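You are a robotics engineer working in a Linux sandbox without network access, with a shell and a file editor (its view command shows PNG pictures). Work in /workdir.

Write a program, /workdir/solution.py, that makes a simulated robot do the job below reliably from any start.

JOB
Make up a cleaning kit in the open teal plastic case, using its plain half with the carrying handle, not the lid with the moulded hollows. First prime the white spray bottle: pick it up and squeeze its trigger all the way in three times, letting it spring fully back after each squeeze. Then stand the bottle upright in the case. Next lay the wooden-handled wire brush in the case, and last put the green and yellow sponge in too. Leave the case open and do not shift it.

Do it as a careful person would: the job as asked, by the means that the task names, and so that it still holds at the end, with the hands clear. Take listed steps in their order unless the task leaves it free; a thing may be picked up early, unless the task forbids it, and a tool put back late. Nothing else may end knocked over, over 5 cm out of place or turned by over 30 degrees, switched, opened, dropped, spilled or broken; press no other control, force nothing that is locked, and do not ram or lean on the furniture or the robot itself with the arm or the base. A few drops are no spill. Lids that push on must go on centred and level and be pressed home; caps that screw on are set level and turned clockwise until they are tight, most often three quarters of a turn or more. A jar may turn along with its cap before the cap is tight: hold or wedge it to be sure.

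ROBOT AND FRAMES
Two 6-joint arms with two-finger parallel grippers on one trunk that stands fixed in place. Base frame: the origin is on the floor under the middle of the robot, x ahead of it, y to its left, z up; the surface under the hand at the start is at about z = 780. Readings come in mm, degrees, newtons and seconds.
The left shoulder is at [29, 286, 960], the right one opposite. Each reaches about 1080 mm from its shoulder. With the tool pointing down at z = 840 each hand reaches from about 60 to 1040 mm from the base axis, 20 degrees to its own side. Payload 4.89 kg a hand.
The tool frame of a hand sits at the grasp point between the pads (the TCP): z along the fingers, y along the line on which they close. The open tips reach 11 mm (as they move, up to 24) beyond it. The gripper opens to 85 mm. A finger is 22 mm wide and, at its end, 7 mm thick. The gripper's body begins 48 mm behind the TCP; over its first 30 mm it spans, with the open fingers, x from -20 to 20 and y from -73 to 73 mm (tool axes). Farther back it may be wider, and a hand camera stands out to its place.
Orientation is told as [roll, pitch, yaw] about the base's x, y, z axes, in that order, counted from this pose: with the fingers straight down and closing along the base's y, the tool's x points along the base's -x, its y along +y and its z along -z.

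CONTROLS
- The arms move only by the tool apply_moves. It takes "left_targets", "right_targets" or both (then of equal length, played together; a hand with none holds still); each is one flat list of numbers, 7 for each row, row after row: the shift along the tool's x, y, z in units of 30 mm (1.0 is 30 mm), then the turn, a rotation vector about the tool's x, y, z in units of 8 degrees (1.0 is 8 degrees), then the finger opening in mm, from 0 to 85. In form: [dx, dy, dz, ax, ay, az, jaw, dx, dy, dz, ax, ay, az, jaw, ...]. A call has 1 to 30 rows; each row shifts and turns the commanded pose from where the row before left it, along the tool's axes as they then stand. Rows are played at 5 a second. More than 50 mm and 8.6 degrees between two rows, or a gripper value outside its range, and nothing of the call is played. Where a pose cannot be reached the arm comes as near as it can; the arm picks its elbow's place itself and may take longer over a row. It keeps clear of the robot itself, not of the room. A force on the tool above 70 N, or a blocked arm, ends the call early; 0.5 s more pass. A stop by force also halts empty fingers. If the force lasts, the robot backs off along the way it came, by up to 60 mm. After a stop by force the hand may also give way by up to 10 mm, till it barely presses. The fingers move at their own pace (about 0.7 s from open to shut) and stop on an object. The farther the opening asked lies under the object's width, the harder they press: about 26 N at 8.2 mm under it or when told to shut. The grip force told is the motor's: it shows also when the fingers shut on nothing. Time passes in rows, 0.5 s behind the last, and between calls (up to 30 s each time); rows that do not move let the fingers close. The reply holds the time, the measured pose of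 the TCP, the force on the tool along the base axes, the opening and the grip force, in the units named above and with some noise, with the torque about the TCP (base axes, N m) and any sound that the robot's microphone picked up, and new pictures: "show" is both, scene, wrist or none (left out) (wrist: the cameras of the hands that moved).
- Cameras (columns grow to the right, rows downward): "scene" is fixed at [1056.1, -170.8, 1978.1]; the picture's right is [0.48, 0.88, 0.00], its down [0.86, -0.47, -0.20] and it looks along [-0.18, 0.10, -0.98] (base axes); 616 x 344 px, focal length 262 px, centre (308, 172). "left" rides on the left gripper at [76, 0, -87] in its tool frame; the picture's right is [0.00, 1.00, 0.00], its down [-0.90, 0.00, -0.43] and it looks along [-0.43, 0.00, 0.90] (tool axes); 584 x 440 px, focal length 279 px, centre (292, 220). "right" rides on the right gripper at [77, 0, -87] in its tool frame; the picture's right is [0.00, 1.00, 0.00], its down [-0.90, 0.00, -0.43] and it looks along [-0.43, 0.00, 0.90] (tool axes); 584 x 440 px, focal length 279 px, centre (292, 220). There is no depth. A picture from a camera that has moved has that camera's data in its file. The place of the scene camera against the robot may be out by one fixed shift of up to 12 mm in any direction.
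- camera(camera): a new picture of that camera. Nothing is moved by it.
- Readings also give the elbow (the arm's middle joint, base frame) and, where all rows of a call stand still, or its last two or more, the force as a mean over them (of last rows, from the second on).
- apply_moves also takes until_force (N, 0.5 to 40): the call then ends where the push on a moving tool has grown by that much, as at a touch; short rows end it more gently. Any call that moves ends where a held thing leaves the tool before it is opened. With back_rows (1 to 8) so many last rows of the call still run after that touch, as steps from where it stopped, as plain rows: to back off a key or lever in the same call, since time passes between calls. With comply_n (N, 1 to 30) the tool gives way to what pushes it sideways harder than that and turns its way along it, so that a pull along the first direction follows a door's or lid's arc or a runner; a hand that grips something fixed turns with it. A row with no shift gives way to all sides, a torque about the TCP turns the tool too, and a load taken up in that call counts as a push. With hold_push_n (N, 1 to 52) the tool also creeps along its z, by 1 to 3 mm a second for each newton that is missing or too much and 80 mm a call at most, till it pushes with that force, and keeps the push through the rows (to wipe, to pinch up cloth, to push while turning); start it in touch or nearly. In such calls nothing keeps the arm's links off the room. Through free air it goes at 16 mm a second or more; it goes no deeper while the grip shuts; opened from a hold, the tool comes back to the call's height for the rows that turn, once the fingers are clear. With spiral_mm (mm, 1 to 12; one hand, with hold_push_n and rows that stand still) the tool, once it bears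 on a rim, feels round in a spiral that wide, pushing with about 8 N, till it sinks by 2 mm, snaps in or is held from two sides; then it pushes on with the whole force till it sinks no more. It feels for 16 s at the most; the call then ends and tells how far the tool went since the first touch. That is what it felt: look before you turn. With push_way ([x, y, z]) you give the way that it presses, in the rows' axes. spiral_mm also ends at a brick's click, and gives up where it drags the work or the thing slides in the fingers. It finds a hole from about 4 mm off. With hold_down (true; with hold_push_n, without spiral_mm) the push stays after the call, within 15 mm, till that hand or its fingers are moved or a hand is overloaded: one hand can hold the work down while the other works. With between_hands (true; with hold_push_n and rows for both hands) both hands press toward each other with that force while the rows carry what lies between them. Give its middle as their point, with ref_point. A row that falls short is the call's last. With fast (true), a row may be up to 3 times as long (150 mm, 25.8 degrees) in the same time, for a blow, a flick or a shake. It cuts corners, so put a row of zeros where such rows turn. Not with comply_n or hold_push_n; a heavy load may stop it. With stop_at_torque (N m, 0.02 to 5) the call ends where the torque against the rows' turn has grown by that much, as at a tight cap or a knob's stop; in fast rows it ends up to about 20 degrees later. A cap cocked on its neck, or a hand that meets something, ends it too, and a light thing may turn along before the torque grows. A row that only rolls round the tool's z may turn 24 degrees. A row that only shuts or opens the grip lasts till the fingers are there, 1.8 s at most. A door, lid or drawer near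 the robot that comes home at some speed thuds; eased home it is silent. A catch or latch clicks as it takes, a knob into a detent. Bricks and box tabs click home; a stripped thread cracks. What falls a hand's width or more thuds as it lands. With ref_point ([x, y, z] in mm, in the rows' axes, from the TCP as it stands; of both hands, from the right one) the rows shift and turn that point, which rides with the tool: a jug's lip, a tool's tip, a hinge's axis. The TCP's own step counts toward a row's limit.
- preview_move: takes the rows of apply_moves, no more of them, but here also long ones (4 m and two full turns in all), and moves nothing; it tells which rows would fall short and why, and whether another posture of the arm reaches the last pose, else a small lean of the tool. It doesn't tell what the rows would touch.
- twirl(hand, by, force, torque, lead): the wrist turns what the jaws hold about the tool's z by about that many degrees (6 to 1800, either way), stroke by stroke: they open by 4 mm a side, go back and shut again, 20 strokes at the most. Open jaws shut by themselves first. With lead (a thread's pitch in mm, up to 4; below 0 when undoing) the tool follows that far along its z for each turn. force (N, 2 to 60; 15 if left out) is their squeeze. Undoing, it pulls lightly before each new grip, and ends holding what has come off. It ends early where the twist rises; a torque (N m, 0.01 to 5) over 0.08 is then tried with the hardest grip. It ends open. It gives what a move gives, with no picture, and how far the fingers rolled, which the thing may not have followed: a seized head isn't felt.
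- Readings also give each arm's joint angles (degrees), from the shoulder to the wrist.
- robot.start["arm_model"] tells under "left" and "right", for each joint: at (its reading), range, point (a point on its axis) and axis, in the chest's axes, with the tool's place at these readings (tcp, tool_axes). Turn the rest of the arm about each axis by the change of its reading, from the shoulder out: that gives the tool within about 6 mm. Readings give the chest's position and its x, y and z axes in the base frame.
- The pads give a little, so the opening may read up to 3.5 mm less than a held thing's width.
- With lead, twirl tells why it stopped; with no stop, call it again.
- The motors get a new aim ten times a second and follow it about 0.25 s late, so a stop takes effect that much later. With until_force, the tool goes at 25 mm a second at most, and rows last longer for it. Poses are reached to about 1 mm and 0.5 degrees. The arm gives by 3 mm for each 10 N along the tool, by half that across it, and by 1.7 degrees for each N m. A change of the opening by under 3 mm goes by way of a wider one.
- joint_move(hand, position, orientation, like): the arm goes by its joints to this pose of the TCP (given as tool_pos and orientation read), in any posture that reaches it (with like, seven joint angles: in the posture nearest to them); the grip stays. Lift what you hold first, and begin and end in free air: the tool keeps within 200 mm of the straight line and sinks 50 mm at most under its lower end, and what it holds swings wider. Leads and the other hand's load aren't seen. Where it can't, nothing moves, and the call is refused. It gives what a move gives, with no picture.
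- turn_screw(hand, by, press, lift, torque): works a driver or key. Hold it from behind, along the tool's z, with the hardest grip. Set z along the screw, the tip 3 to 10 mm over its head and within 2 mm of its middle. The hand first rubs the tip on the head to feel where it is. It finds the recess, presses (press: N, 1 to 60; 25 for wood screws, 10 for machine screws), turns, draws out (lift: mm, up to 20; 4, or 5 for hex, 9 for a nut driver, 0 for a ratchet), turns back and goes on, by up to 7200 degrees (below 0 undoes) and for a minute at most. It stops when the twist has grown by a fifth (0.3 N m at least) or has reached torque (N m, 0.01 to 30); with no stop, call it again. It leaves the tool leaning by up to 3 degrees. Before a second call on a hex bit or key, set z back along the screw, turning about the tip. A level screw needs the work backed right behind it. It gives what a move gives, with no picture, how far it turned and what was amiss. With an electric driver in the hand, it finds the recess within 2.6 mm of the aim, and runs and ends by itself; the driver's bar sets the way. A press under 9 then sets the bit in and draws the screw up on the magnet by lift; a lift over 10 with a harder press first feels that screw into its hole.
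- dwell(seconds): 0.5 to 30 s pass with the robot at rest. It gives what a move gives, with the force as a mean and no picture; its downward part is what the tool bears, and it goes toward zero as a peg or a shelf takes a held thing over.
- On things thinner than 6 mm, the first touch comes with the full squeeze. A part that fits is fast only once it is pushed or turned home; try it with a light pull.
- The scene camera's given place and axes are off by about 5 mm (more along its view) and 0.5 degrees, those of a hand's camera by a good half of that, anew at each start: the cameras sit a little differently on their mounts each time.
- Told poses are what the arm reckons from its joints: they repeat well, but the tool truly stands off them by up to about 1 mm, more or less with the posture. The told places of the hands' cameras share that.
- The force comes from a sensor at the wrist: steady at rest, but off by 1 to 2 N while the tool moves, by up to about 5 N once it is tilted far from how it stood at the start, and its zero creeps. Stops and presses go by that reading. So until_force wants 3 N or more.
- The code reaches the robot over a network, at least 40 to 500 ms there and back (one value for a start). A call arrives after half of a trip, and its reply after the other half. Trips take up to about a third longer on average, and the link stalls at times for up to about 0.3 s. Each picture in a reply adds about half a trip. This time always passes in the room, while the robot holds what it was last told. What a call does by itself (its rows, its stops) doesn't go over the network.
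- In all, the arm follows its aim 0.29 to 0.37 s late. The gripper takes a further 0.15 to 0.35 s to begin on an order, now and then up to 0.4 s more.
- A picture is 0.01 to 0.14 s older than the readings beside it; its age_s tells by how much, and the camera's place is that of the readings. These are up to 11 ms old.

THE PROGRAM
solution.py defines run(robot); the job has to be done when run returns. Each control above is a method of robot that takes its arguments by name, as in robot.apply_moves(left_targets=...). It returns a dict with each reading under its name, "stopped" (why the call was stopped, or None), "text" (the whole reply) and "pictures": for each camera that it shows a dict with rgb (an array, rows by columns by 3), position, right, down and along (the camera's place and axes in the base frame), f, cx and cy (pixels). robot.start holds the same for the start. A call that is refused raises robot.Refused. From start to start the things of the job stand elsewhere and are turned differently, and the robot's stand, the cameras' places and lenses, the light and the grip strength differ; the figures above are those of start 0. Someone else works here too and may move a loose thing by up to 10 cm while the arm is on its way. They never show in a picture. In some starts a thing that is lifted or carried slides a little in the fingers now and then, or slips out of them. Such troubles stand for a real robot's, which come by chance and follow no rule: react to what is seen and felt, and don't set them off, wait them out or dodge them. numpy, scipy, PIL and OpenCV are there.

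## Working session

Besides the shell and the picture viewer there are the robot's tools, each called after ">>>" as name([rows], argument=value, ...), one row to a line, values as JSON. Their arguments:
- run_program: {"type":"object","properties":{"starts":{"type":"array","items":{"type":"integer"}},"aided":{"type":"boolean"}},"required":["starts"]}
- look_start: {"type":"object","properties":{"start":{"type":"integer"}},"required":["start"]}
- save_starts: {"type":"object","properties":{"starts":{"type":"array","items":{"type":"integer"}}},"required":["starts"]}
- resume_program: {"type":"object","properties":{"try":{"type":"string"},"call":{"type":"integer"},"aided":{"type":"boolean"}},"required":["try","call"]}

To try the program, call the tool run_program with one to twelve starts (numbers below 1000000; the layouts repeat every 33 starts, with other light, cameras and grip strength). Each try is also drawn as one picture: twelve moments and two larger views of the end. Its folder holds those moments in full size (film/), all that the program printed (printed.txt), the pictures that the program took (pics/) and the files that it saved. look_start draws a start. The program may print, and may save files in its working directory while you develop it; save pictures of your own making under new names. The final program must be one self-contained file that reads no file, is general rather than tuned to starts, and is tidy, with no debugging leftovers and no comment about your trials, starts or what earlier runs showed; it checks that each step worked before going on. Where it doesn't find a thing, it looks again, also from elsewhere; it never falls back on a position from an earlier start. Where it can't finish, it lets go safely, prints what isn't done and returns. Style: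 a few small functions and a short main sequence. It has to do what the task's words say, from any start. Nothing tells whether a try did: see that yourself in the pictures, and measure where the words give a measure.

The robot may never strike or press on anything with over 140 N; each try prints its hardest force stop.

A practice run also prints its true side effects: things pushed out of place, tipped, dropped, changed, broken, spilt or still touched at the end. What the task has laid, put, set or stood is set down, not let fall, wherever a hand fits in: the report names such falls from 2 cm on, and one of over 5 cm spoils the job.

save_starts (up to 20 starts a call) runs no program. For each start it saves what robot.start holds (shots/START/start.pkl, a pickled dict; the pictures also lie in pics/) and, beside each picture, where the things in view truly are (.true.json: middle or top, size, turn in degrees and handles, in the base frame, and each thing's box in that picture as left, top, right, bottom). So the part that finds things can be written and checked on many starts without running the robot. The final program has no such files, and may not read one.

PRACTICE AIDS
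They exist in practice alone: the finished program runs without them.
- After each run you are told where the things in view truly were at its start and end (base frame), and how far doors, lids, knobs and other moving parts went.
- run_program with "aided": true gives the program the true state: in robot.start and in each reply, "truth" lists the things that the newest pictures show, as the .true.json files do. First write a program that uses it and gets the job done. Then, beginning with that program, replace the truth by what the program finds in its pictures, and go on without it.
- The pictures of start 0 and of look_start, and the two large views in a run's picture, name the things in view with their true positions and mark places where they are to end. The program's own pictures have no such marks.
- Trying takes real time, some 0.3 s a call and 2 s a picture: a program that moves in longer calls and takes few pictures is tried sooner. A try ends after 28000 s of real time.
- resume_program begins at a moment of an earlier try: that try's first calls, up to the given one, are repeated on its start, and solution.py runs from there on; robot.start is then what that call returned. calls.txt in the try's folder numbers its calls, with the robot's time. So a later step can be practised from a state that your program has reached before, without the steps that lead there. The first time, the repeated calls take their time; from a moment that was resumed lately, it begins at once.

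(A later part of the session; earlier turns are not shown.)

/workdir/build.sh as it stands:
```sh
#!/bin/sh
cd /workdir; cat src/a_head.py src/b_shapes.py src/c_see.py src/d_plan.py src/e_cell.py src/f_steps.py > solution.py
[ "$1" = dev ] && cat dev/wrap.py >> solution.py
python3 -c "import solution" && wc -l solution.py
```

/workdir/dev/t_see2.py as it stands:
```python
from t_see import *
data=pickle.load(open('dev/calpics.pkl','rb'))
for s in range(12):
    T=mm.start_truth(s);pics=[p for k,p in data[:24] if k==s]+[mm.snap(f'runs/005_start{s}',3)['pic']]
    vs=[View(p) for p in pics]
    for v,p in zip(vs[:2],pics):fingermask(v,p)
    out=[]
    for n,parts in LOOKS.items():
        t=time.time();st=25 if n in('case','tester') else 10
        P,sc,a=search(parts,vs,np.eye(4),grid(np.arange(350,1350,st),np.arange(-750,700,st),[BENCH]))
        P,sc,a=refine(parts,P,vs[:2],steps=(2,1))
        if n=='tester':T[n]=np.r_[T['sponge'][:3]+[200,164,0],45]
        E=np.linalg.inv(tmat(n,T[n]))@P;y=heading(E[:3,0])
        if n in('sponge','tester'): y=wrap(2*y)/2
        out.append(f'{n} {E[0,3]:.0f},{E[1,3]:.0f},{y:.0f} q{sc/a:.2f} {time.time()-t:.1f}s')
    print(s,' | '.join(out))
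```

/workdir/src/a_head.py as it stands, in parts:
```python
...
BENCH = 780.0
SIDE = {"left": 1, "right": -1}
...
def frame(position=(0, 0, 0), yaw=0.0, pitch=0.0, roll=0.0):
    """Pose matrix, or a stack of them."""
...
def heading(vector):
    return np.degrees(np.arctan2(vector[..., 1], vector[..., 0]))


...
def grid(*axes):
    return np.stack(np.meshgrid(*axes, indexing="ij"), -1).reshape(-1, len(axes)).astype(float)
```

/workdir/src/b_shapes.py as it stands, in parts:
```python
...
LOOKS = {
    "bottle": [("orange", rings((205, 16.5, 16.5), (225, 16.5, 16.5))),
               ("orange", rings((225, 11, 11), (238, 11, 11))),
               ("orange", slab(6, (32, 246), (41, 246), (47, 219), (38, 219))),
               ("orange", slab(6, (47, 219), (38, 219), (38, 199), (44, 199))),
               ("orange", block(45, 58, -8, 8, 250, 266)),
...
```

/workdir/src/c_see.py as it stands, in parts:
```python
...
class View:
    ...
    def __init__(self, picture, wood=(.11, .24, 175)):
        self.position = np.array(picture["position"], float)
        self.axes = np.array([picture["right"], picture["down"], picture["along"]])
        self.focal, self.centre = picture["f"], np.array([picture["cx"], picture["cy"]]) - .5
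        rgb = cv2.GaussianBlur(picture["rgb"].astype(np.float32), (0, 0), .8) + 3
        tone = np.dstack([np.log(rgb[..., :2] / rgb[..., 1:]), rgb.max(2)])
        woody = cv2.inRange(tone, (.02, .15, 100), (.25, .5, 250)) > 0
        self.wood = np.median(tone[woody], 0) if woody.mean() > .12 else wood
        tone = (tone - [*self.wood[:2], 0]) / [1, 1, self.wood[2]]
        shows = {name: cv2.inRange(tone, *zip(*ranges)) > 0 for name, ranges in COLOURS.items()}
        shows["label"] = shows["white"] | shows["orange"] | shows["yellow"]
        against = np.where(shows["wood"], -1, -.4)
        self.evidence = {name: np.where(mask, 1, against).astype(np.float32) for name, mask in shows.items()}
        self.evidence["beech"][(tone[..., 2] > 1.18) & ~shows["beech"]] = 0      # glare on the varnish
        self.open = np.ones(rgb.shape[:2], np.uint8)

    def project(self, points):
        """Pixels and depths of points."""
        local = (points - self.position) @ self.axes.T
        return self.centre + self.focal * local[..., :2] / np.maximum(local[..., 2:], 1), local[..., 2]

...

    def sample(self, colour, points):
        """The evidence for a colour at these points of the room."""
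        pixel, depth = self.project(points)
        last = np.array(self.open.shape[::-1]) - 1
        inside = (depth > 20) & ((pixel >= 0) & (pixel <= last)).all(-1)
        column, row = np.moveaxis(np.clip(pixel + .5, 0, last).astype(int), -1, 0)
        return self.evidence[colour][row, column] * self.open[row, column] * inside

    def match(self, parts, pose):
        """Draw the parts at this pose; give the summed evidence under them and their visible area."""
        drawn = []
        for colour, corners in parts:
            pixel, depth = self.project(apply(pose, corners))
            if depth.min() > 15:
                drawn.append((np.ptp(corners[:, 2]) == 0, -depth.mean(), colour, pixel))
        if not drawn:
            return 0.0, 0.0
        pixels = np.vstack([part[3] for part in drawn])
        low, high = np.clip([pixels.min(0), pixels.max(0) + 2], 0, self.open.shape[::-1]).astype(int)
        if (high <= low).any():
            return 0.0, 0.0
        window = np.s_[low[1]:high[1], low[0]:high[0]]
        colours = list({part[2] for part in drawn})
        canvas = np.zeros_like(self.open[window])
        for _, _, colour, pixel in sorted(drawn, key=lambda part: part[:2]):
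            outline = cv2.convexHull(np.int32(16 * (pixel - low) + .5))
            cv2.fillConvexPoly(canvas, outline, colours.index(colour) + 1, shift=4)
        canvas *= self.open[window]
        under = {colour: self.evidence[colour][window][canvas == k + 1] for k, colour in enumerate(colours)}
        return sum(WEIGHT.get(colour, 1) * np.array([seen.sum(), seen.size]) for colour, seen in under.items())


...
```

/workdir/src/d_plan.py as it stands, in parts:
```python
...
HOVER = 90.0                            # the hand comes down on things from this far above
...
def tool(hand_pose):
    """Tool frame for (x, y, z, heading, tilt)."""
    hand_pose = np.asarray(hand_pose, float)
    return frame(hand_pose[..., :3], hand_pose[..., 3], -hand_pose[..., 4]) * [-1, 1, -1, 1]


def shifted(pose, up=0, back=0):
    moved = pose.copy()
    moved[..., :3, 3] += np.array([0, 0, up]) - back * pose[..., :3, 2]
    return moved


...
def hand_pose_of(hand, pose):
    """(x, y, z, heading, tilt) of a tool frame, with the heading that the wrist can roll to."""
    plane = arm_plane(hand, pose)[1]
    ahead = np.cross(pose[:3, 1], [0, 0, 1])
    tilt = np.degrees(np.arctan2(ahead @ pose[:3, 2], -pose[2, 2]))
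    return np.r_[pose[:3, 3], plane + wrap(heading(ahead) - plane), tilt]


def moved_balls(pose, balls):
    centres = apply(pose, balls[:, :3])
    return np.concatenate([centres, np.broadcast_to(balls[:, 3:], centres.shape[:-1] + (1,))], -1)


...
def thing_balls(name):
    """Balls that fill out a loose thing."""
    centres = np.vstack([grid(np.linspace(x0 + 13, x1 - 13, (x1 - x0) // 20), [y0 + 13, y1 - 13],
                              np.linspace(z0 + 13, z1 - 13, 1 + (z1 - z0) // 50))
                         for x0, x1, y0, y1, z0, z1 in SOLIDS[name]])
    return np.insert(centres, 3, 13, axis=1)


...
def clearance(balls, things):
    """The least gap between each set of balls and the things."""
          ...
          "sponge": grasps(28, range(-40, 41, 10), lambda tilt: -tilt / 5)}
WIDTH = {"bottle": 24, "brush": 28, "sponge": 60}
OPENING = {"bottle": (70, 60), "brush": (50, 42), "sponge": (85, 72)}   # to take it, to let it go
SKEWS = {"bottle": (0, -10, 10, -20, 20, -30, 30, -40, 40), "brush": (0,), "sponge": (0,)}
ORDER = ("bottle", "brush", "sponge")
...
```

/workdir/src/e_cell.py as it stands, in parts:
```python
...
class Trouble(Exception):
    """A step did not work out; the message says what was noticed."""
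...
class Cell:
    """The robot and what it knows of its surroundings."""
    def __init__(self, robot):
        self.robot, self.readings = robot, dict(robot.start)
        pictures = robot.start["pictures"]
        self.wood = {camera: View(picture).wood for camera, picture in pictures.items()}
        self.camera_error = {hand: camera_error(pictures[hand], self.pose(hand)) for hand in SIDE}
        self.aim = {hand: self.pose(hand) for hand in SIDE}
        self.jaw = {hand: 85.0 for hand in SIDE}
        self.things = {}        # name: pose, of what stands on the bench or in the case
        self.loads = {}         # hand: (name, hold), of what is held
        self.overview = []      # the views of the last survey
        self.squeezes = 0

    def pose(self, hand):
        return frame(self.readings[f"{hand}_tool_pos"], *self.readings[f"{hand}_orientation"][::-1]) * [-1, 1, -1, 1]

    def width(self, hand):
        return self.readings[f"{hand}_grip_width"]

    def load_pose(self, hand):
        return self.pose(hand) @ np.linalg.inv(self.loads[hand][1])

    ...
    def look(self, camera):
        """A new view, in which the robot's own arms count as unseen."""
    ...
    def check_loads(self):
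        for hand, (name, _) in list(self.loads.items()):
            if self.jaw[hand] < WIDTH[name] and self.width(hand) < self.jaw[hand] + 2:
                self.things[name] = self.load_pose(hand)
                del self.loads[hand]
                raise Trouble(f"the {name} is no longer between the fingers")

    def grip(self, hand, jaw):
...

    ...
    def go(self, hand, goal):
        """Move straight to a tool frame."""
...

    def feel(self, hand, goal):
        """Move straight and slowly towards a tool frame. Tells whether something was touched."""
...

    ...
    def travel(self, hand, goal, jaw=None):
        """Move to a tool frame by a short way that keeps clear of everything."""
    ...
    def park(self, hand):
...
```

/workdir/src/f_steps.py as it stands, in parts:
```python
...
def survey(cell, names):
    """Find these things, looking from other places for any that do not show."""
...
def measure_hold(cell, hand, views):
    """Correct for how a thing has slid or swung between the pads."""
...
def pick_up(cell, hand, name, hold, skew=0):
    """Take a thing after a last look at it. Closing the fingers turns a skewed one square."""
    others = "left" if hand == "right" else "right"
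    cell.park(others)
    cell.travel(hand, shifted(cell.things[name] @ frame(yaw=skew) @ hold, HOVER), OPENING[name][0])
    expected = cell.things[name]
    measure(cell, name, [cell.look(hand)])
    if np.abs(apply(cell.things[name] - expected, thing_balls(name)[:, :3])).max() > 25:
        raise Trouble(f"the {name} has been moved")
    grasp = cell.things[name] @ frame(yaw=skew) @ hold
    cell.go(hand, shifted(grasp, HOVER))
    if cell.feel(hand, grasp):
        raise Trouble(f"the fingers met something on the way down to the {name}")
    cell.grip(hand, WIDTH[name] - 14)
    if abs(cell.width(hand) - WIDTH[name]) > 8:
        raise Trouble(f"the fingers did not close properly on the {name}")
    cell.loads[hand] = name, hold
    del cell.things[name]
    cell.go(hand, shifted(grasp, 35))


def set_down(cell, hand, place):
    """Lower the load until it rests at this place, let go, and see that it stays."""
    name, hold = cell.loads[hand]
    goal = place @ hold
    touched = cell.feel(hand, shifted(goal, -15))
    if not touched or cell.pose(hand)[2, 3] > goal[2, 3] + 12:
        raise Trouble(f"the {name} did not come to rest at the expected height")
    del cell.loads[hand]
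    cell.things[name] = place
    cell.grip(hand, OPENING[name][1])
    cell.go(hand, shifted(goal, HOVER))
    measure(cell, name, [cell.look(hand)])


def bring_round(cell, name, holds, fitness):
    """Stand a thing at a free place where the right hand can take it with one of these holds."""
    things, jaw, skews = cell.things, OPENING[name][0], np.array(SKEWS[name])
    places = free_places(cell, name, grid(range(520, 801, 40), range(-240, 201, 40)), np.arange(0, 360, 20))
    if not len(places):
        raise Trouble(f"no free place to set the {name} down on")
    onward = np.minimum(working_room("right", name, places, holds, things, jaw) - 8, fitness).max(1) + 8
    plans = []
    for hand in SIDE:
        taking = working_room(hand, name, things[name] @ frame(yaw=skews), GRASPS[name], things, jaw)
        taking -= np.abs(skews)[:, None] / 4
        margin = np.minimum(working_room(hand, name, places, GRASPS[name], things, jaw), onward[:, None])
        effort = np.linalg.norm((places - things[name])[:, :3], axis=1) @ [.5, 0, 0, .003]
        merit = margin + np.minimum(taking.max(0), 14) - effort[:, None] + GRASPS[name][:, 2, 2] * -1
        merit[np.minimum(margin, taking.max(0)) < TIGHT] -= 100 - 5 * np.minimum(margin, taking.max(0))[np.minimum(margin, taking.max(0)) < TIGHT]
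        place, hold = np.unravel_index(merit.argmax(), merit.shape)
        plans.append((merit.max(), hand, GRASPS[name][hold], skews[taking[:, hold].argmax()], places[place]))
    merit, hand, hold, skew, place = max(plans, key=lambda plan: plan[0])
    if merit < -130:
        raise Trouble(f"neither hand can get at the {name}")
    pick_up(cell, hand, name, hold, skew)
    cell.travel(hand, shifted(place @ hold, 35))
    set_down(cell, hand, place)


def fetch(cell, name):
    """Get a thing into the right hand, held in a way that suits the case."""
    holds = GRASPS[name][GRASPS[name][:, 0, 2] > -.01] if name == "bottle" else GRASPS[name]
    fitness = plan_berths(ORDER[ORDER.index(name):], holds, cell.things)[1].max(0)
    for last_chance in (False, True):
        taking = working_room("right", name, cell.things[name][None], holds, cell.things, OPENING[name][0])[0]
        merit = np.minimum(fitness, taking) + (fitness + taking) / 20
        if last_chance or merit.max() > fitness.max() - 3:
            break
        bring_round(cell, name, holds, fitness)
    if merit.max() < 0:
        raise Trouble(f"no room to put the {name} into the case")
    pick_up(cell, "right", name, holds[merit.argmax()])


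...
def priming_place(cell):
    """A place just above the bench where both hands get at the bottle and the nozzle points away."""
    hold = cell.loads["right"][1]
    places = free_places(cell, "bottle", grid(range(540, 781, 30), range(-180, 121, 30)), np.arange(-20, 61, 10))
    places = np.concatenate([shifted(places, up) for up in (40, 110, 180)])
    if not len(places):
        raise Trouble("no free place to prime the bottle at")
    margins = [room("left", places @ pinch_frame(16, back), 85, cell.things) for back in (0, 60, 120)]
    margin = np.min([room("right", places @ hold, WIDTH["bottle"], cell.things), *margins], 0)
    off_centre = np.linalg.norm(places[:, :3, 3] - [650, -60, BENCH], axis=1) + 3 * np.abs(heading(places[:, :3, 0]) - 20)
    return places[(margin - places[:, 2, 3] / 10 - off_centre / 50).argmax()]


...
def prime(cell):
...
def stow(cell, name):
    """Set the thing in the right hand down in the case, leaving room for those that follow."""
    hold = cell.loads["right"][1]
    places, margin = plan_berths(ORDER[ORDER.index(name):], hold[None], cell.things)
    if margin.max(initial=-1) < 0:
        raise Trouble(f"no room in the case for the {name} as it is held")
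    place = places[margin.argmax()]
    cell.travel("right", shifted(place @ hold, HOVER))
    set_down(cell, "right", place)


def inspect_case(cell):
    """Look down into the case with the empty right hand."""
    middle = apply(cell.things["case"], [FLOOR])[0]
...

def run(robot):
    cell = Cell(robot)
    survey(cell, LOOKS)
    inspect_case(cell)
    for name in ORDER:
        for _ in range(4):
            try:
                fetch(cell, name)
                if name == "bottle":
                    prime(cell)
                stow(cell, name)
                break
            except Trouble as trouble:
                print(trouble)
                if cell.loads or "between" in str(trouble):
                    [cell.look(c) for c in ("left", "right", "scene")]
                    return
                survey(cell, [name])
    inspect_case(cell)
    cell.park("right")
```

```bash
cd /workdir; python3 - <<'E'
p='src/c_see.py';s=open(p).read()
s=s.replace('''        woody = cv2.inRange(tone, (.02, .15, 100), (.25, .5, 250)) > 0
        self.wood = np.median(tone[woody], 0) if woody.mean() > .12 else wood
''','''        self.open = np.ones(rgb.shape[:2], np.uint8)
        bench = self.read(tone, grid(range(450, 1200, 8), range(-450, 400, 8), [BENCH]))
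        bench = bench[((bench > (.02, .15, 90)) & (bench < (.25, .5, 252))).all(1)]
        self.wood = np.median(bench, 0) if len(bench) > 500 else wood
''')
s=s.replace('''      # glare on the varnish
        self.open = np.ones(rgb.shape[:2], np.uint8)
''','''      # glare on the varnish
''')
a=s.index('    def sample(self');b=s.index('    def match(self')
s=s[:a]+'''    def read(self, image, points):
        """An image's values at these points of the room; 0 where they are out of sight."""
        pixel, depth = self.project(points)
        last = np.array(self.open.shape[::-1]) - 1
        column, row = np.moveaxis(np.clip(pixel + .5, 0, last).astype(int), -1, 0)
        seen = (depth > 20) & ((pixel >= 0) & (pixel <= last)).all(-1) & (self.open[row, column] > 0)
        values = image[row, column]
        values[~seen] = 0
        return values

    def sample(self, colour, points):
        return self.read(self.evidence[colour], points)

'''+s[b:]
open(p,'w').write(s)

p='src/d_plan.py';s=open(p).read()
s=s.replace('WIDTH = {"bottle": 24, "brush": 28, "sponge": 60}\n','GRIP = {"bottle": (10, 24), "brush": (14, 29), "sponge": (44, 47)}      # opening asked, opening expected\n')
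open(p,'w').write(s)

p='src/e_cell.py';s=open(p).read()
s=s.replace('''            if self.jaw[hand] < WIDTH[name] and self.width(hand) < self.jaw[hand] + 2:
                self.things[name] = self.load_pose(hand)
''','''            if self.readings[f"{hand}_grasp_force"] < 2:
''')
s=s.replace('''        self.squeezes = 0
''','''        self.squeezes, self.packed = 0, []
''')
open(p,'w').write(s)

p='src/f_steps.py';s=open(p).read()
s=s.replace('''    cell.grip(hand, WIDTH[name] - 14)
    if abs(cell.width(hand) - WIDTH[name]) > 8:
        raise Trouble(f"the fingers did not close properly on the {name}")
    cell.loads[hand] = name, hold
    del cell.things[name]
    cell.go(hand, shifted(grasp, 35))
''','''    cell.grip(hand, GRIP[name][0])
    if abs(cell.width(hand) - GRIP[name][1]) > 5:
        raise Trouble(f"the fingers did not close properly on the {name}")
    cell.loads[hand] = name, hold
    del cell.things[name]
    cell.go(hand, shifted(grasp, 35))
    measure_hold(cell, hand, [cell.look(hand)])
    if cell.loads[hand][1][2, 3] > hold[2, 3] + 10:
        raise Trouble(f"the {name} has slid down to the fingertips")
''')
s=s.replace('WIDTH["bottle"]','GRIP["bottle"][1]')
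s=s.replace('''        if last_chance or merit.max() > fitness.max() - 3:''','''        if last_chance or merit.max() > min(fitness.max() - 1, 8):''')
s=s.replace('''grid(range(540, 781, 30), range(-180, 121, 30)), np.arange(-20, 61, 10))''','''grid(range(500, 861, 30), range(-240, 241, 30)), np.arange(-40, 71, 10))''')
s=s.replace('''    cell.travel("right", shifted(place @ hold, HOVER))
    set_down(cell, "right", place)
''','''    cell.travel("right", shifted(place @ hold, HOVER))
    measure_hold(cell, "right", [cell.look("right")])
    cell.go("right", shifted(place @ cell.loads["right"][1], HOVER))
    set_down(cell, "right", place)
    cell.packed.append(name)
''')
s=s.replace('''    pick_up(cell, hand, name, hold, skew)
    cell.travel(hand, shifted(place @ hold, 35))
    set_down(cell, hand, place)
''','''    pick_up(cell, hand, name, hold, skew)
    cell.travel(hand, shifted(place @ cell.loads[hand][1], 35))
    measure_hold(cell, hand, [cell.look(hand)])
    set_down(cell, hand, place)
''')
s=s.replace('''    del cell.loads[hand]
    cell.things[name] = place
''','''    del cell.loads[hand]
    cell.things[name] = place
''')
a=s.index('def run(robot)')
s=s[:a]+'''def recover(cell):
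    """After a mishap, set down what is still held and draw both hands clear."""
    for hand in SIDE:
        cell.grip(hand, cell.jaw[hand])
    if hand_pose_of("left", cell.pose("left"))[4] > 78:
        cell.grip("left", 85)
        cell.go("left", shifted(cell.aim["left"], back=110))
        cell.park("left")
    for hand, (name, hold) in list(cell.loads.items()):
        here = cell.load_pose(hand)
        place = frame((*here[:2, 3], BENCH), heading(here[:3, 0]))
        if clearance(moved_balls(place, thing_balls(name)), cell.things) < 0:
            raise Trouble("no place")
        cell.feel(hand, shifted(place @ hold, -15))
        del cell.loads[hand]
        cell.things[name] = place
    for hand in SIDE:
        if cell.jaw[hand] < 85:
            cell.grip(hand, min(cell.width(hand) + 20, 85))
            cell.go(hand, shifted(cell.aim[hand], 70))


def run(robot):
    cell = Cell(robot)
    for attempt in range(5):
        try:
            if attempt:
                recover(cell)
            survey(cell, [name for name in LOOKS if name not in cell.packed])
            inspect_case(cell)
            for name in ORDER[len(cell.packed):]:
                fetch(cell, name)
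                if name == "bottle" and cell.squeezes < 3:
                    prime(cell)
                stow(cell, name)
            inspect_case(cell)
            cell.park("right")
            return
        except Trouble as trouble:
            print(trouble)
            if "cannot see" in str(trouble) or "no place" in str(trouble):
                return
'''
open(p,'w').write(s)
E
./build.sh dev; python3 dev/t_see2.py | cut -c1-200 | head -4
```

```text
901 solution.py
0 bottle 2,-1,-0 q0.66 1.7s | brush -1,1,-0 q0.76 0.6s | sponge 2,0,-1 q0.93 0.4s | case -2,-1,-0 q0.86 0.9s | tester -3,-0,-0 q0.51 0.2s
1 bottle 3,1,-1 q0.70 1.6s | brush -3,-1,1 q0.78 0.5s | sponge 0,-0,0 q0.61 0.5s | case -0,1,1 q0.95 1.0s | tester -2,0,-0 q0.53 0.3s
2 bottle 0,-0,0 q0.58 1.6s | brush -3,0,0 q0.90 0.4s | sponge -3,-1,0 q0.87 0.3s | case 5,-1,-1 q0.87 0.8s | tester -8,-1,1 q0.54 0.2s
3 bottle -0,-0,-0 q0.55 1.4s | brush -3,0,1 q0.45 0.4s | sponge -1,2,0 q0.91 0.3s | case 1,0,0 q0.97 1.0s | tester -4,2,-0 q0.57 0.2s
```

>>> run_program(starts=[2,3,4,5,6,7], aided=true)

```text
start 2: the program ran to its end; ended at 445 s after 174 calls; force stops 0; side effects: none; picture: runs/010_start2/film.png
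truly, at the start (base frame, mm): spray bottle middle [982.0, 163.0, 915.0], turned -111.0 degrees; teal tool case top [937.0, -314.0, 788.0], turned -166.0 degrees; wire brush middle [651.0, 441.0, 800.0], turned 30.0 degrees; sponge middle [693.0, 170.0, 796.0]; tool case middle [927.0, -281.0, 816.0], turned -163.0 degrees; steel surface plate middle [382.0, 71.0, 786.0], turned -45.0 degrees; tester test key middle [814.0, 322.0, 852.0], slid to -0.0 (shut 0.0, open 2.0); tester run key middle [880.0, 255.0, 852.0], slid to -0.0 (shut 0.0, open 2.0)
truly, at the end (base frame, mm): spray bottle middle [1031.0, -331.0, 923.0], turned -163.0 degrees; teal tool case top [937.0, -314.0, 788.0], turned -166.0 degrees; wire brush middle [933.0, -275.0, 808.0], turned 8.0 degrees; sponge middle [875.0, -365.0, 804.0]; tool case middle [927.0, -281.0, 816.0], turned -163.0 degrees
truly, parts that move: tester test key slides from 0 (shut) to 2 (open) mm: -0 at the start, -0 to -0 on the way, -0 at the end; tester run key slides from 0 (shut) to 2 (open) mm: -0 at the start, -0 to -0 on the way, -0 at the end; spray bottle trigger turns from 0 (shut) to 20 (open) degrees: -0 at the start, -0 to 20 on the way, -0 at the end; tool case lid turns from 0 (shut) to 175 (open) degrees: 175 at the start, 175 to 175 on the way, 175 at the end; grinder collet turns from 0 (shut) to 360 (open) degrees: 0 at the start, 0 to 0 on the way, 0 at the end; grinder switch slides from 0 (shut) to 12 (open) mm: 0 at the start, 0 to 0 on the way, 0 at the end; outer tool case latch turns from 0 (shut) to 100 (open) degrees: 17 at the start, 17 to 17.1 on the way, 17.1 at the end; inner tool case latch turns from 0 (shut) to 100 (open) degrees: 17 at the start, 17 to 17.1 on the way, 17.1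 at the end
the bottle has slid down to the fingertips
the bottle is no longer between the fingers
the bottle is no longer between the fingers
the bottle did not come to rest at the expected height

start 3: the program ran to its end; ended at 145 s after 61 calls; force stops 0; side effects: wire brush is still touched; picture: runs/010_start3/film.png
truly, at the start (base frame, mm): spray bottle middle [851.0, -14.0, 915.0], turned -137.0 degrees; spray bottle trigger middle [878.0, 11.0, 1005.0], turned to -0.0 degrees (shut 0.0, open 20.0); teal tool case top [904.0, -344.0, 788.0], turned 65.0 degrees; wire brush middle [707.0, -11.0, 800.0], turned 136.0 degrees; sponge middle [764.0, 99.0, 796.0]; tool case middle [936.0, -358.0, 816.0], turned 68.0 degrees; outer tool case latch middle [501.0, -318.0, 894.0], turned to 17.0 degrees (shut 0.0, open 100.0); inner tool case latch middle [598.0, -81.0, 894.0], turned to 17.0 degrees (shut 0.0, open 100.0); steel surface plate middle [453.0, 0.0, 786.0], turned -45.0 degrees; tool case lid middle [687.0, -255.0, 816.0], turned to 175.0 degrees (shut 0.0, open 175.0)
truly, at the end (base frame, mm): spray bottle middle [879.0, -264.0, 923.0], turned -112.0 degrees; spray bottle trigger middle [893.0, -230.0, 1013.0], turned to -0.0 degrees (shut 0.0, open 20.0); teal tool case top [904.0, -344.0, 788.0], turned 65.0 degrees; wire brush middle [707.0, -11.0, 834.0], turned 136.0 degrees; sponge middle [764.0, 99.0, 796.0]; tool case middle [936.0, -358.0, 816.0], turned 68.0 degrees; inner tool case latch middle [598.0, -81.0, 894.0], turned to 17.0 degrees (shut 0.0, open 100.0); steel surface plate middle [453.0, 0.0, 786.0], turned -45.0 degrees; tool case lid middle [687.0, -255.0, 816.0], turned to 175.0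 degrees (shut 0.0, open 175.0); outer tool case latch middle [501.0, -318.0, 894.0], turned to 17.0 degrees (shut 0.0, open 100.0)
truly, parts that move: spray bottle trigger turns from 0 (shut) to 20 (open) degrees: -0 at the start, -0 to 20 on the way, -0 at the end; outer tool case latch turns from 0 (shut) to 100 (open) degrees: 17 at the start, 17 to 17 on the way, 17 at the end; inner tool case latch turns from 0 (shut) to 100 (open) degrees: 17 at the start, 17 to 17 on the way, 17 at the end; tool case lid turns from 0 (shut) to 175 (open) degrees: 175 at the start, 175 to 175 on the way, 175 at the end; tester run key slides from 0 (shut) to 2 (open) mm: -0 at the start, -0 to -0 on the way, -0 at the end; tester test key slides from 0 (shut) to 2 (open) mm: -0 at the start, -0 to -0 on the way, -0 at the end
the brush has slid down to the fingertips
no place

start 4: the program ran to its end; ended at 275 s after 100 calls; force stops 0; side effects: none; picture: runs/010_start4/film.png
truly, at the start (base frame, mm): spray bottle middle [687.0, -52.0, 915.0], turned -72.0 degrees; spray bottle trigger middle [676.0, -17.0, 1005.0], turned to -0.0 degrees (shut 0.0, open 20.0); teal tool case top [1075.0, -369.0, 788.0], turned 42.0 degrees; wire brush middle [675.0, 350.0, 800.0], turned -129.0 degrees; sponge middle [799.0, 134.0, 796.0]; tool case middle [1099.0, -393.0, 816.0], turned 46.0 degrees; outer tool case latch middle [712.0, -193.0, 894.0], turned to 17.0 degrees (shut 0.0, open 100.0); steel surface plate middle [488.0, 35.0, 786.0], turned -45.0 degrees; tool case lid middle [907.0, -204.0, 816.0], turned to 175.0 degrees (shut 0.0, open 175.0); inner tool case latch middle [891.0, -10.0, 894.0], turned to 17.0 degrees (shut 0.0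, open 100.0)
truly, at the end (base frame, mm): spray bottle middle [1092.0, -319.0, 923.0], turned -179.0 degrees; spray bottle trigger middle [1129.0, -318.0, 1013.0], turned to -0.0 degrees (shut 0.0, open 20.0); teal tool case top [1075.0, -369.0, 788.0], turned 42.0 degrees; wire brush middle [675.0, 350.0, 800.0], turned -129.0 degrees; sponge middle [799.0, 134.0, 796.0]; tool case middle [1099.0, -393.0, 816.0], turned 46.0 degrees; tool case lid middle [907.0, -204.0, 816.0], turned to 175.0 degrees (shut 0.0, open 175.0); inner tool case latch middle [891.0, -10.0, 894.0], turned to 17.0 degrees (shut 0.0, open 100.0)
truly, parts that move: spray bottle trigger turns from 0 (shut) to 20 (open) degrees: -0 at the start, -0 to 20 on the way, -0 at the end; outer tool case latch turns from 0 (shut) to 100 (open) degrees: 17 at the start, 17 to 17 on the way, 17 at the end; tool case lid turns from 0 (shut) to 175 (open) degrees: 175 at the start, 175 to 175 on the way, 175 at the end; inner tool case latch turns from 0 (shut) to 100 (open) degrees: 17 at the start, 17 to 17 on the way, 17 at the end; tester run key slides from 0 (shut) to 2 (open) mm: -0 at the start, -0 to -0 on the way, -0 at the end; tester test key slides from 0 (shut) to 2 (open) mm: -0 at the start, -0 to -0 on the way, -0 at the end
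the left hand met something on its way to the trigger
the bottle is no longer between the fingers
the right arm did not get where it was sent (None)
the right arm did not get where it was sent (None)
the right arm did not get where it was sent (None)

start 5: the program ran to its end; ended at 30 s after 15 calls; force stops 0; side effects: none; picture: runs/010_start5/film.png
truly, at the start (base frame, mm): spray bottle middle [769.0, -12.0, 915.0], turned 54.0 degrees; spray bottle trigger middle [747.0, -41.0, 1005.0], turned to -0.0 degrees (shut 0.0, open 20.0); teal tool case top [945.0, -270.0, 788.0], turned -88.0 degrees; wire brush middle [554.0, 94.0, 800.0], turned -46.0 degrees; sponge middle [728.0, 135.0, 796.0]; tool case middle [911.0, -273.0, 816.0], turned -85.0 degrees; tester test key middle [849.0, 287.0, 852.0], slid to -0.0 (shut 0.0, open 2.0); steel surface plate middle [417.0, 36.0, 786.0], turned -45.0 degrees; tester run key middle [916.0, 220.0, 852.0], slid to -0.0 (shut 0.0, open 2.0)
truly, at the end (base frame, mm): spray bottle middle [769.0, -12.0, 915.0], turned 54.0 degrees; spray bottle trigger middle [747.0, -41.0, 1005.0], turned to -0.0 degrees (shut 0.0, open 20.0); teal tool case top [945.0, -270.0, 788.0], turned -88.0 degrees; wire brush middle [554.0, 94.0, 800.0], turned -46.0 degrees; sponge middle [728.0, 135.0, 796.0]; tool case middle [911.0, -273.0, 816.0], turned -85.0 degrees
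truly, parts that move: spray bottle trigger turns from 0 (shut) to 20 (open) degrees: -0 at the start, -0 to -0 on the way, -0 at the end; tester test key slides from 0 (shut) to 2 (open) mm: -0 at the start, -0 to -0 on the way, -0 at the end; tester run key slides from 0 (shut) to 2 (open) mm: -0 at the start, -0 to -0 on the way, -0 at the end
cannot see the brush

start 6: the program ran to its end; ended at 351 s after 146 calls; force stops 0; side effects: sponge is still touched; picture: runs/010_start6/film.png
truly, at the start (base frame, mm): spray bottle middle [694.0, -104.0, 915.0], turned 52.0 degrees; spray bottle trigger middle [671.0, -133.0, 1005.0], turned to -0.0 degrees (shut 0.0, open 20.0); teal tool case top [892.0, -324.0, 788.0], turned -68.0 degrees; wire brush middle [788.0, 394.0, 801.0], turned -146.0 degrees; sponge middle [764.0, 99.0, 796.0]; tool case middle [861.0, -339.0, 816.0], turned -64.0 degrees; tester test key middle [884.0, 251.0, 852.0], slid to -0.0 (shut 0.0, open 2.0); steel surface plate middle [453.0, 0.0, 786.0], turned -45.0 degrees
truly, at the end (base frame, mm): spray bottle middle [892.0, -239.0, 923.0], turned 131.0 degrees; teal tool case top [892.0, -324.0, 788.0], turned -68.0 degrees; wire brush middle [857.0, -332.0, 808.0], turned -64.0 degrees; sponge middle [820.0, -341.0, 1151.0]; tool case middle [861.0, -339.0, 816.0], turned -64.0 degrees
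truly, parts that move: spray bottle trigger turns from 0 (shut) to 20 (open) degrees: -0 at the start, -0 to 20 on the way, -0 at the end; tester test key slides from 0 (shut) to 2 (open) mm: -0 at the start, -0 to -0 on the way, -0 at the end; tester run key slides from 0 (shut) to 2 (open) mm: -0 at the start, -0 to -0 on the way, -0 at the end; tool case lid turns from 0 (shut) to 175 (open) degrees: 175 at the start, 175 to 175 on the way, 175 at the end; outer tool case latch turns from 0 (shut) to 100 (open) degrees: 17 at the start, 17 to 17 on the way, 17 at the end; inner tool case latch turns from 0 (shut) to 100 (open) degrees: 17 at the start, 17 to 17 on the way, 17 at the end; grinder switch slides from 0 (shut) to 12 (open) mm: 0 at the start, 0 to 0 on the way, 0 at the end
the brush is no longer between the fingers
the fingers met something on the way down to the brush
the sponge has slid down to the fingertips
the case is not where it was expected
the case is not where it was expected

start 7: the program ran to its end; ended at 412 s after 162 calls; force stops 0; side effects: none; picture: runs/010_start7/film.png
truly, at the start (base frame, mm): spray bottle middle [874.0, 59.0, 915.0], turned 54.0 degrees; teal tool case top [930.0, -344.0, 788.0], turned -95.0 degrees; wire brush middle [496.0, 146.0, 800.0], turned -47.0 degrees; sponge middle [728.0, 135.0, 796.0]; tool case middle [895.0, -342.0, 816.0], turned -92.0 degrees; steel surface plate middle [417.0, 36.0, 786.0], turned -45.0 degrees; tester test key middle [849.0, 287.0, 852.0], slid to -0.0 (shut 0.0, open 2.0)
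truly, at the end (base frame, mm): spray bottle middle [978.0, -248.0, 923.0], turned -122.0 degrees; spray bottle trigger middle [997.0, -217.0, 1013.0], turned to -0.0 degrees (shut 0.0, open 20.0); teal tool case top [930.0, -344.0, 788.0], turned -95.0 degrees; wire brush middle [720.0, -200.0, 800.0], turned -100.0 degrees; sponge middle [728.0, 135.0, 796.0]; tool case middle [895.0, -342.0, 816.0], turned -92.0 degrees; steel surface plate middle [417.0, 36.0, 786.0], turned -45.0 degrees
truly, parts that move: tester test key slides from 0 (shut) to 2 (open) mm: -0 at the start, -0 to -0 on the way, -0 at the end; spray bottle trigger turns from 0 (shut) to 20 (open) degrees: -0 at the start, -0 to 20 on the way, -0 at the end; tester run key slides from 0 (shut) to 2 (open) mm: -0 at the start, -0 to -0 on the way, -0 at the end; tool case lid turns from 0 (shut) to 175 (open) degrees: 175 at the start, 175 to 175 on the way, 175 at the end; outer tool case latch turns from 0 (shut) to 100 (open) degrees: 17 at the start, 17 to 17.1 on the way, 17.1 at the end; inner tool case latch turns from 0 (shut) to 100 (open) degrees: 17 at the start, 17 to 17.1 on the way, 17.1 at the end
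the bottle did not come to rest at the expected height
the brush does not sit in the hand as expected
the fingers met something on the way down to the brush
the fingers met something on the way down to the brush
the brush has been moved
```

```bash
cd /workdir; cat > dev/lg.sh <<'E'
#!/bin/sh
# condensed log
grep -v -E "TROUBLE in (fetch|stow|bring_round|prime)|^plan_berths|snap .* scene" /workdir/runs/$1/log.txt | sed -e 's/stopped in row \([0-9]*\) ([a-z]* hand): the force on the tool.*got/TOUCH r\1/' -e 's/stopped in row \([0-9]*\) ([a-z]* hand): the held thing left.*one/LEFT r\1/' -e 's/truetilt/tt/' -e 's/  */ /g' -e 's/\. / /g' -e 's/, /,/g' | cut -c1-170
E
chmod +x dev/lg.sh; for s in 2 3 4 6 7; do echo "=== $s"; dev/lg.sh 010_start$s | grep -B4 -E "^TROUBLE" | grep -v "^--"; done; dev/lg.sh 010_start5 | tail -12
```

```text
=== 2
 #27 t72.3 r n1 [796,-4,1038,16,40] F[-0.2,1.4,1.7] w85.1/24.0 g32.6 
 #28 t73.8 r n3 [796,-4,1073,16,40] F[-0.3,2.1,4.3] w85.1/17.6 g9.4 
 #29 snap 10 right
 fit bottle q0.44 a23439 at [819 3 806.] 16 moved [ 20.9 -0 -12 ] 0.0 ERR [-2.3 0.1 24.2] yaw -0.6 pitch -7.7 tt 3
TROUBLE in pick_up the bottle has slid down to the fingertips
recover
 #30 t75.1 l n1 [429,479,1201,0,0] F[0.2,-0.3,0.2] w85.1/9.9 g0.0 LEFT r1
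TROUBLE in recover the bottle is no longer between the fingers
 fit bottle q0.64 a38172 at [1017 -335 883.] 17 moved [-7.8 0 6.7] -0.0 ERR [-13.4 -0.6 16.8] yaw 0.7 pitch -1.1 tt 3
 #97 t249.8 r n2 [1043,-328,1114,17,35] F[-0.3,0.3,-7.3] w84.7/24.0 g32.6 
set_down right
 #98 t254.1 r n16g [1043,-328,1045,17,35] F[-0.5,0.8,-4.6] w84.7/24.0 g32.7 TOUCH r12
TROUBLE in set_down the bottle did not come to rest at the expected height
=== 3
 #57 t142.1 r n1 [693,2,814,136,-20] F[0.9,-0.1,0.1] w84.8/29.6 g21.3 
 #58 t143.3 r n3 [693,2,849,136,-20] F[1.1,0.1,-1.0] w84.8/29.6 g22.1 
 #59 snap 14 right
 fit brush q0.63 a20784 at [720 -24 796.] 136 moved [-15.2 0 -19.6] -0.0 ERR [-11.7 -0.2 -20.1] yaw 0.1 pitch 19.6 tt 0
TROUBLE in pick_up the brush has slid down to the fingertips
recover
 #60 t144.3 l n1 [430,480,1200,0,0] F[0.4,0.5,0.5] w84.8/29.6 g0.0 
 #61 t145.2 r n1 [693,2,848,136,-20] F[0.5,-0.5,-1.4] w84.8/29.6 g21.4 
TROUBLE in recover no place
=== 4
 #45 t130.4 r n2 [664,-118,1125,22,60] F[0.6,2.7,0.1] w85.3/70.7 g0.0 
 #46 t135.6 r n14g [663,-118,1035,22,60] F[0.2,3.1,0.7] w85.3/70.7 g0.0 
 #47 t137.4 r n1 [664,-118,1035,22,60] F[0.2,2.6,0.4] w85.3/24.1 g32.6 
 #48 t139.1 r n3 [664,-118,1070,22,60] F[0.7,3.1,-0.2] w85.3/9.9 g0.1 
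TROUBLE in pick_up the bottle is no longer between the fingers
set_down right
 #90 t258.3 r n16g [1098,-318,1050,1,50] F[1.0,2.4,-5.1] w85.3/24.1 g32.9 TOUCH r13
 #91 t261.3 r n1 [1098,-318,1049,1,50] F[0.5,2.7,-0.1] w85.3/60.9 g0.1 
 #92 t263.0 r n4 [1096,-318,1101,1,48] F[0.3,2.2,-0.1] w85.3/60.9 g0.1 
TROUBLE in set_down the right arm did not get where it was sent (None)
 #93 t264.2 l n1 [429,480,1201,0,0] F[0.3,0.1,0.5] w85.3/60.9 g0.0 
 #94 t265.5 r n1 [1096,-318,1101,1,48] F[0.2,2.4,-0.2] w85.3/60.9 g0.0 
 #95 t267.1 r n1 [1096,-318,1101,1,48] F[0.1,2.4,-0.3] w85.3/81.6 g0.1 
 #96 t268.6 r n4 [1094,-318,1109,1,48] F[0.2,2.2,-0.5] w85.3/81.6 g0.0 
TROUBLE in recover the right arm did not get where it was sent (None)
 #97 t269.8 l n1 [429,480,1201,0,0] F[-0.1,0.4,-0.1] w85.3/81.6 g0.1 
 #98 t271.0 r n1 [1094,-318,1110,1,48] F[0.7,2.3,-0.9] w85.3/81.6 g0.0 
 #99 t273.0 r n1 [1094,-318,1110,1,48] F[0.6,2.2,-0.3] w85.3/85.3 g0.0 
 #100 t274.4 r n4 [1092,-319,1118,1,48] F[0.7,2.5,-0.4] w85.3/85.3 g0.1 
TROUBLE in recover the right arm did not get where it was sent (None)
=== 6
 #88 snap 23 right
 fit brush q0.91 a14510 at [680 175 780.] -138 moved [ 3 -1.1 0 ] -0.9 ERR [-2.9 0.3 0 ] yaw -0.3 pitch -0.0 tt 0
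 #89 t233.4 r n2 [664,162,903,42,0] F[0.0,-0.2,0.6] w85.0/50.0 g0.1 
 #90 t237.6 r n14g [665,163,835,42,0] F[-0.5,-0.2,1.0] w85.0/50.0 g0.4 TOUCH r12
TROUBLE in pick_up the fingers met something on the way down to the brush
 #123 t317.6 r n1 [762,98,815,36,0] F[-0.2,0.5,4.5] w85.0/45.1 g7.0 
 #124 t319.0 r n3 [763,99,840,36,0] F[-0.4,-0.2,0.2] w85.0/52.5 g5.9 
 #125 snap 33 right
 fit sponge q0.86 a27699 at [763 99 801.] 36 moved [ 0.7 0 -11.5] -0.0 ERR [-2.2 0 -0.4] yaw 0.7 pitch -3.6 tt None
TROUBLE in pick_up the sponge has slid down to the fingertips
inspect_case
 #136 t340.2 r n10 [817,-332,1172,7,8] F[-0.4,-0.3,0.6] w85.0/84.7 g0.0 
 #137 snap 37 right
 fit case q0.24 a61974 at [ 996 -274 780.] -65 moved [-2.1 -2 0 ] 0.4 ERR [ 1.4 -1.1 0 ] yaw -0.5 pitch -0.0 tt 0
TROUBLE in inspect_case the case is not where it was expected
inspect_case
 #145 t351.3 r n10 [817,-332,1171,7,8] F[0.1,-0.4,0.4] w85.0/84.7 g0.0 
 #146 snap 41 right
 fit case q0.24 a62172 at [ 996 -274 780.] -64 moved [-3.1 -2 0 ] 0.6 ERR [ 0.3 -1 0 ] yaw -0.3 pitch -0.0 tt 0
TROUBLE in inspect_case the case is not where it was expected
=== 7
 fit bottle q0.47 a44503 at [ 963 -259 890.] 73 moved [ 7.1 0 13.9] -0.0 ERR [-11.3 0.3 16.8] yaw -0.0 pitch -8.3 tt 0
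 #59 t151.5 r n4 [969,-238,1118,73,43] F[-0.2,-0.3,-8.0] w85.2/24.0 g26.7 
set_down right
 #60 t155.7 r n16g [969,-237,1051,73,42] F[0.5,-0.1,-5.6] w85.2/24.0 g26.3 TOUCH r11
TROUBLE in set_down the bottle did not come to rest at the expected height
 #115 snap 31 right
 fit brush q0.91 a12146 at [ 881 -356 780.] -96 moved [ -7.5 -10.5 0 ] -1.3 ERR [-3.3 -0.1 -8 ] yaw -0.1 pitch -0.0 tt 0
 #116 t298.9 r n2 [880,-376,903,-96,0] F[0.2,0.3,0.9] w85.2/50.0 g0.1 
 #117 t304.2 r n14g [880,-375,815,-96,0] F[-0.4,0.6,1.0] w85.2/50.0 g0.0 TOUCH r14
TROUBLE in pick_up the fingers met something on the way down to the brush
 #131 snap 36 right
 fit brush q0.93 a12100 at [ 881 -356 780.] -96 moved [ -8.5 -10.4 0 ] -0.9 ERR [-3.4 0 -8 ] yaw 0.3 pitch -0.0 tt 0
 #132 t340.9 r n2 [879,-376,902,-96,0] F[0.2,0.4,0.5] w85.2/50.0 g0.0 
 #133 t346.0 r n14g [879,-376,816,-96,0] F[0.1,0.4,1.6] w85.2/50.0 g0.0 TOUCH r14
TROUBLE in pick_up the fingers met something on the way down to the brush
 #160 t408.9 r n30 [717,-215,904,50,2] F[0.5,0.8,0.8] w85.2/50.0 g0.1 
 #161 t411.7 r n10 [717,-216,903,80,0] F[0.4,0.6,0.7] w85.2/50.0 g0.1 
 #162 snap 45 right
 fit brush q0.55 a11339 at [ 726 -171 780.] -100 moved [-26 1 0.] 0.0 ERR [-30 1 0.] yaw 0.0 pitch -0.0 tt 0
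TROUBLE in pick_up the brush has been moved
 fit sponge q0.92 a3448 at [730 135 780.] -145 moved [ 1 -1 0.] 1.3 ERR [ 2 -1.4 0 ] yaw -0.2 pitch -0.0 tt None
 fit case q0.91 a51506 at [1065 -261 780.] -85 moved [ 0 -0 0.] 0.0 ERR [1.1 3.9 0 ] yaw -0.0 pitch -0.0 tt 0
 fit tester q0.53 a18449 at [930 298 780.] 45 moved [1 2 0.] 0.4 
 #6 t15.8 l n7 [690,169,1270,-25,25] F[-0.4,0.5,1.3] w85.2/85.2 g0.1 
 #7 t18.3 r n7 [700,-381,1270,25,20] F[-0.6,0.4,0.6] w85.2/85.2 g0.1 
 #8 snap 4 left
 #9 snap 5 right
 #11 t24.6 l n12 [450,329,1270,15,5] F[0.4,0.9,0.6] w85.2/85.2 g0.1 
 #12 t28.2 r n12 [520,-151,1300,30,5] F[-0.9,-0.2,-0.2] w85.2/85.2 g0.0 
 #13 snap 7 left
 #14 snap 8 right
TROUBLE in survey cannot see the brush
```

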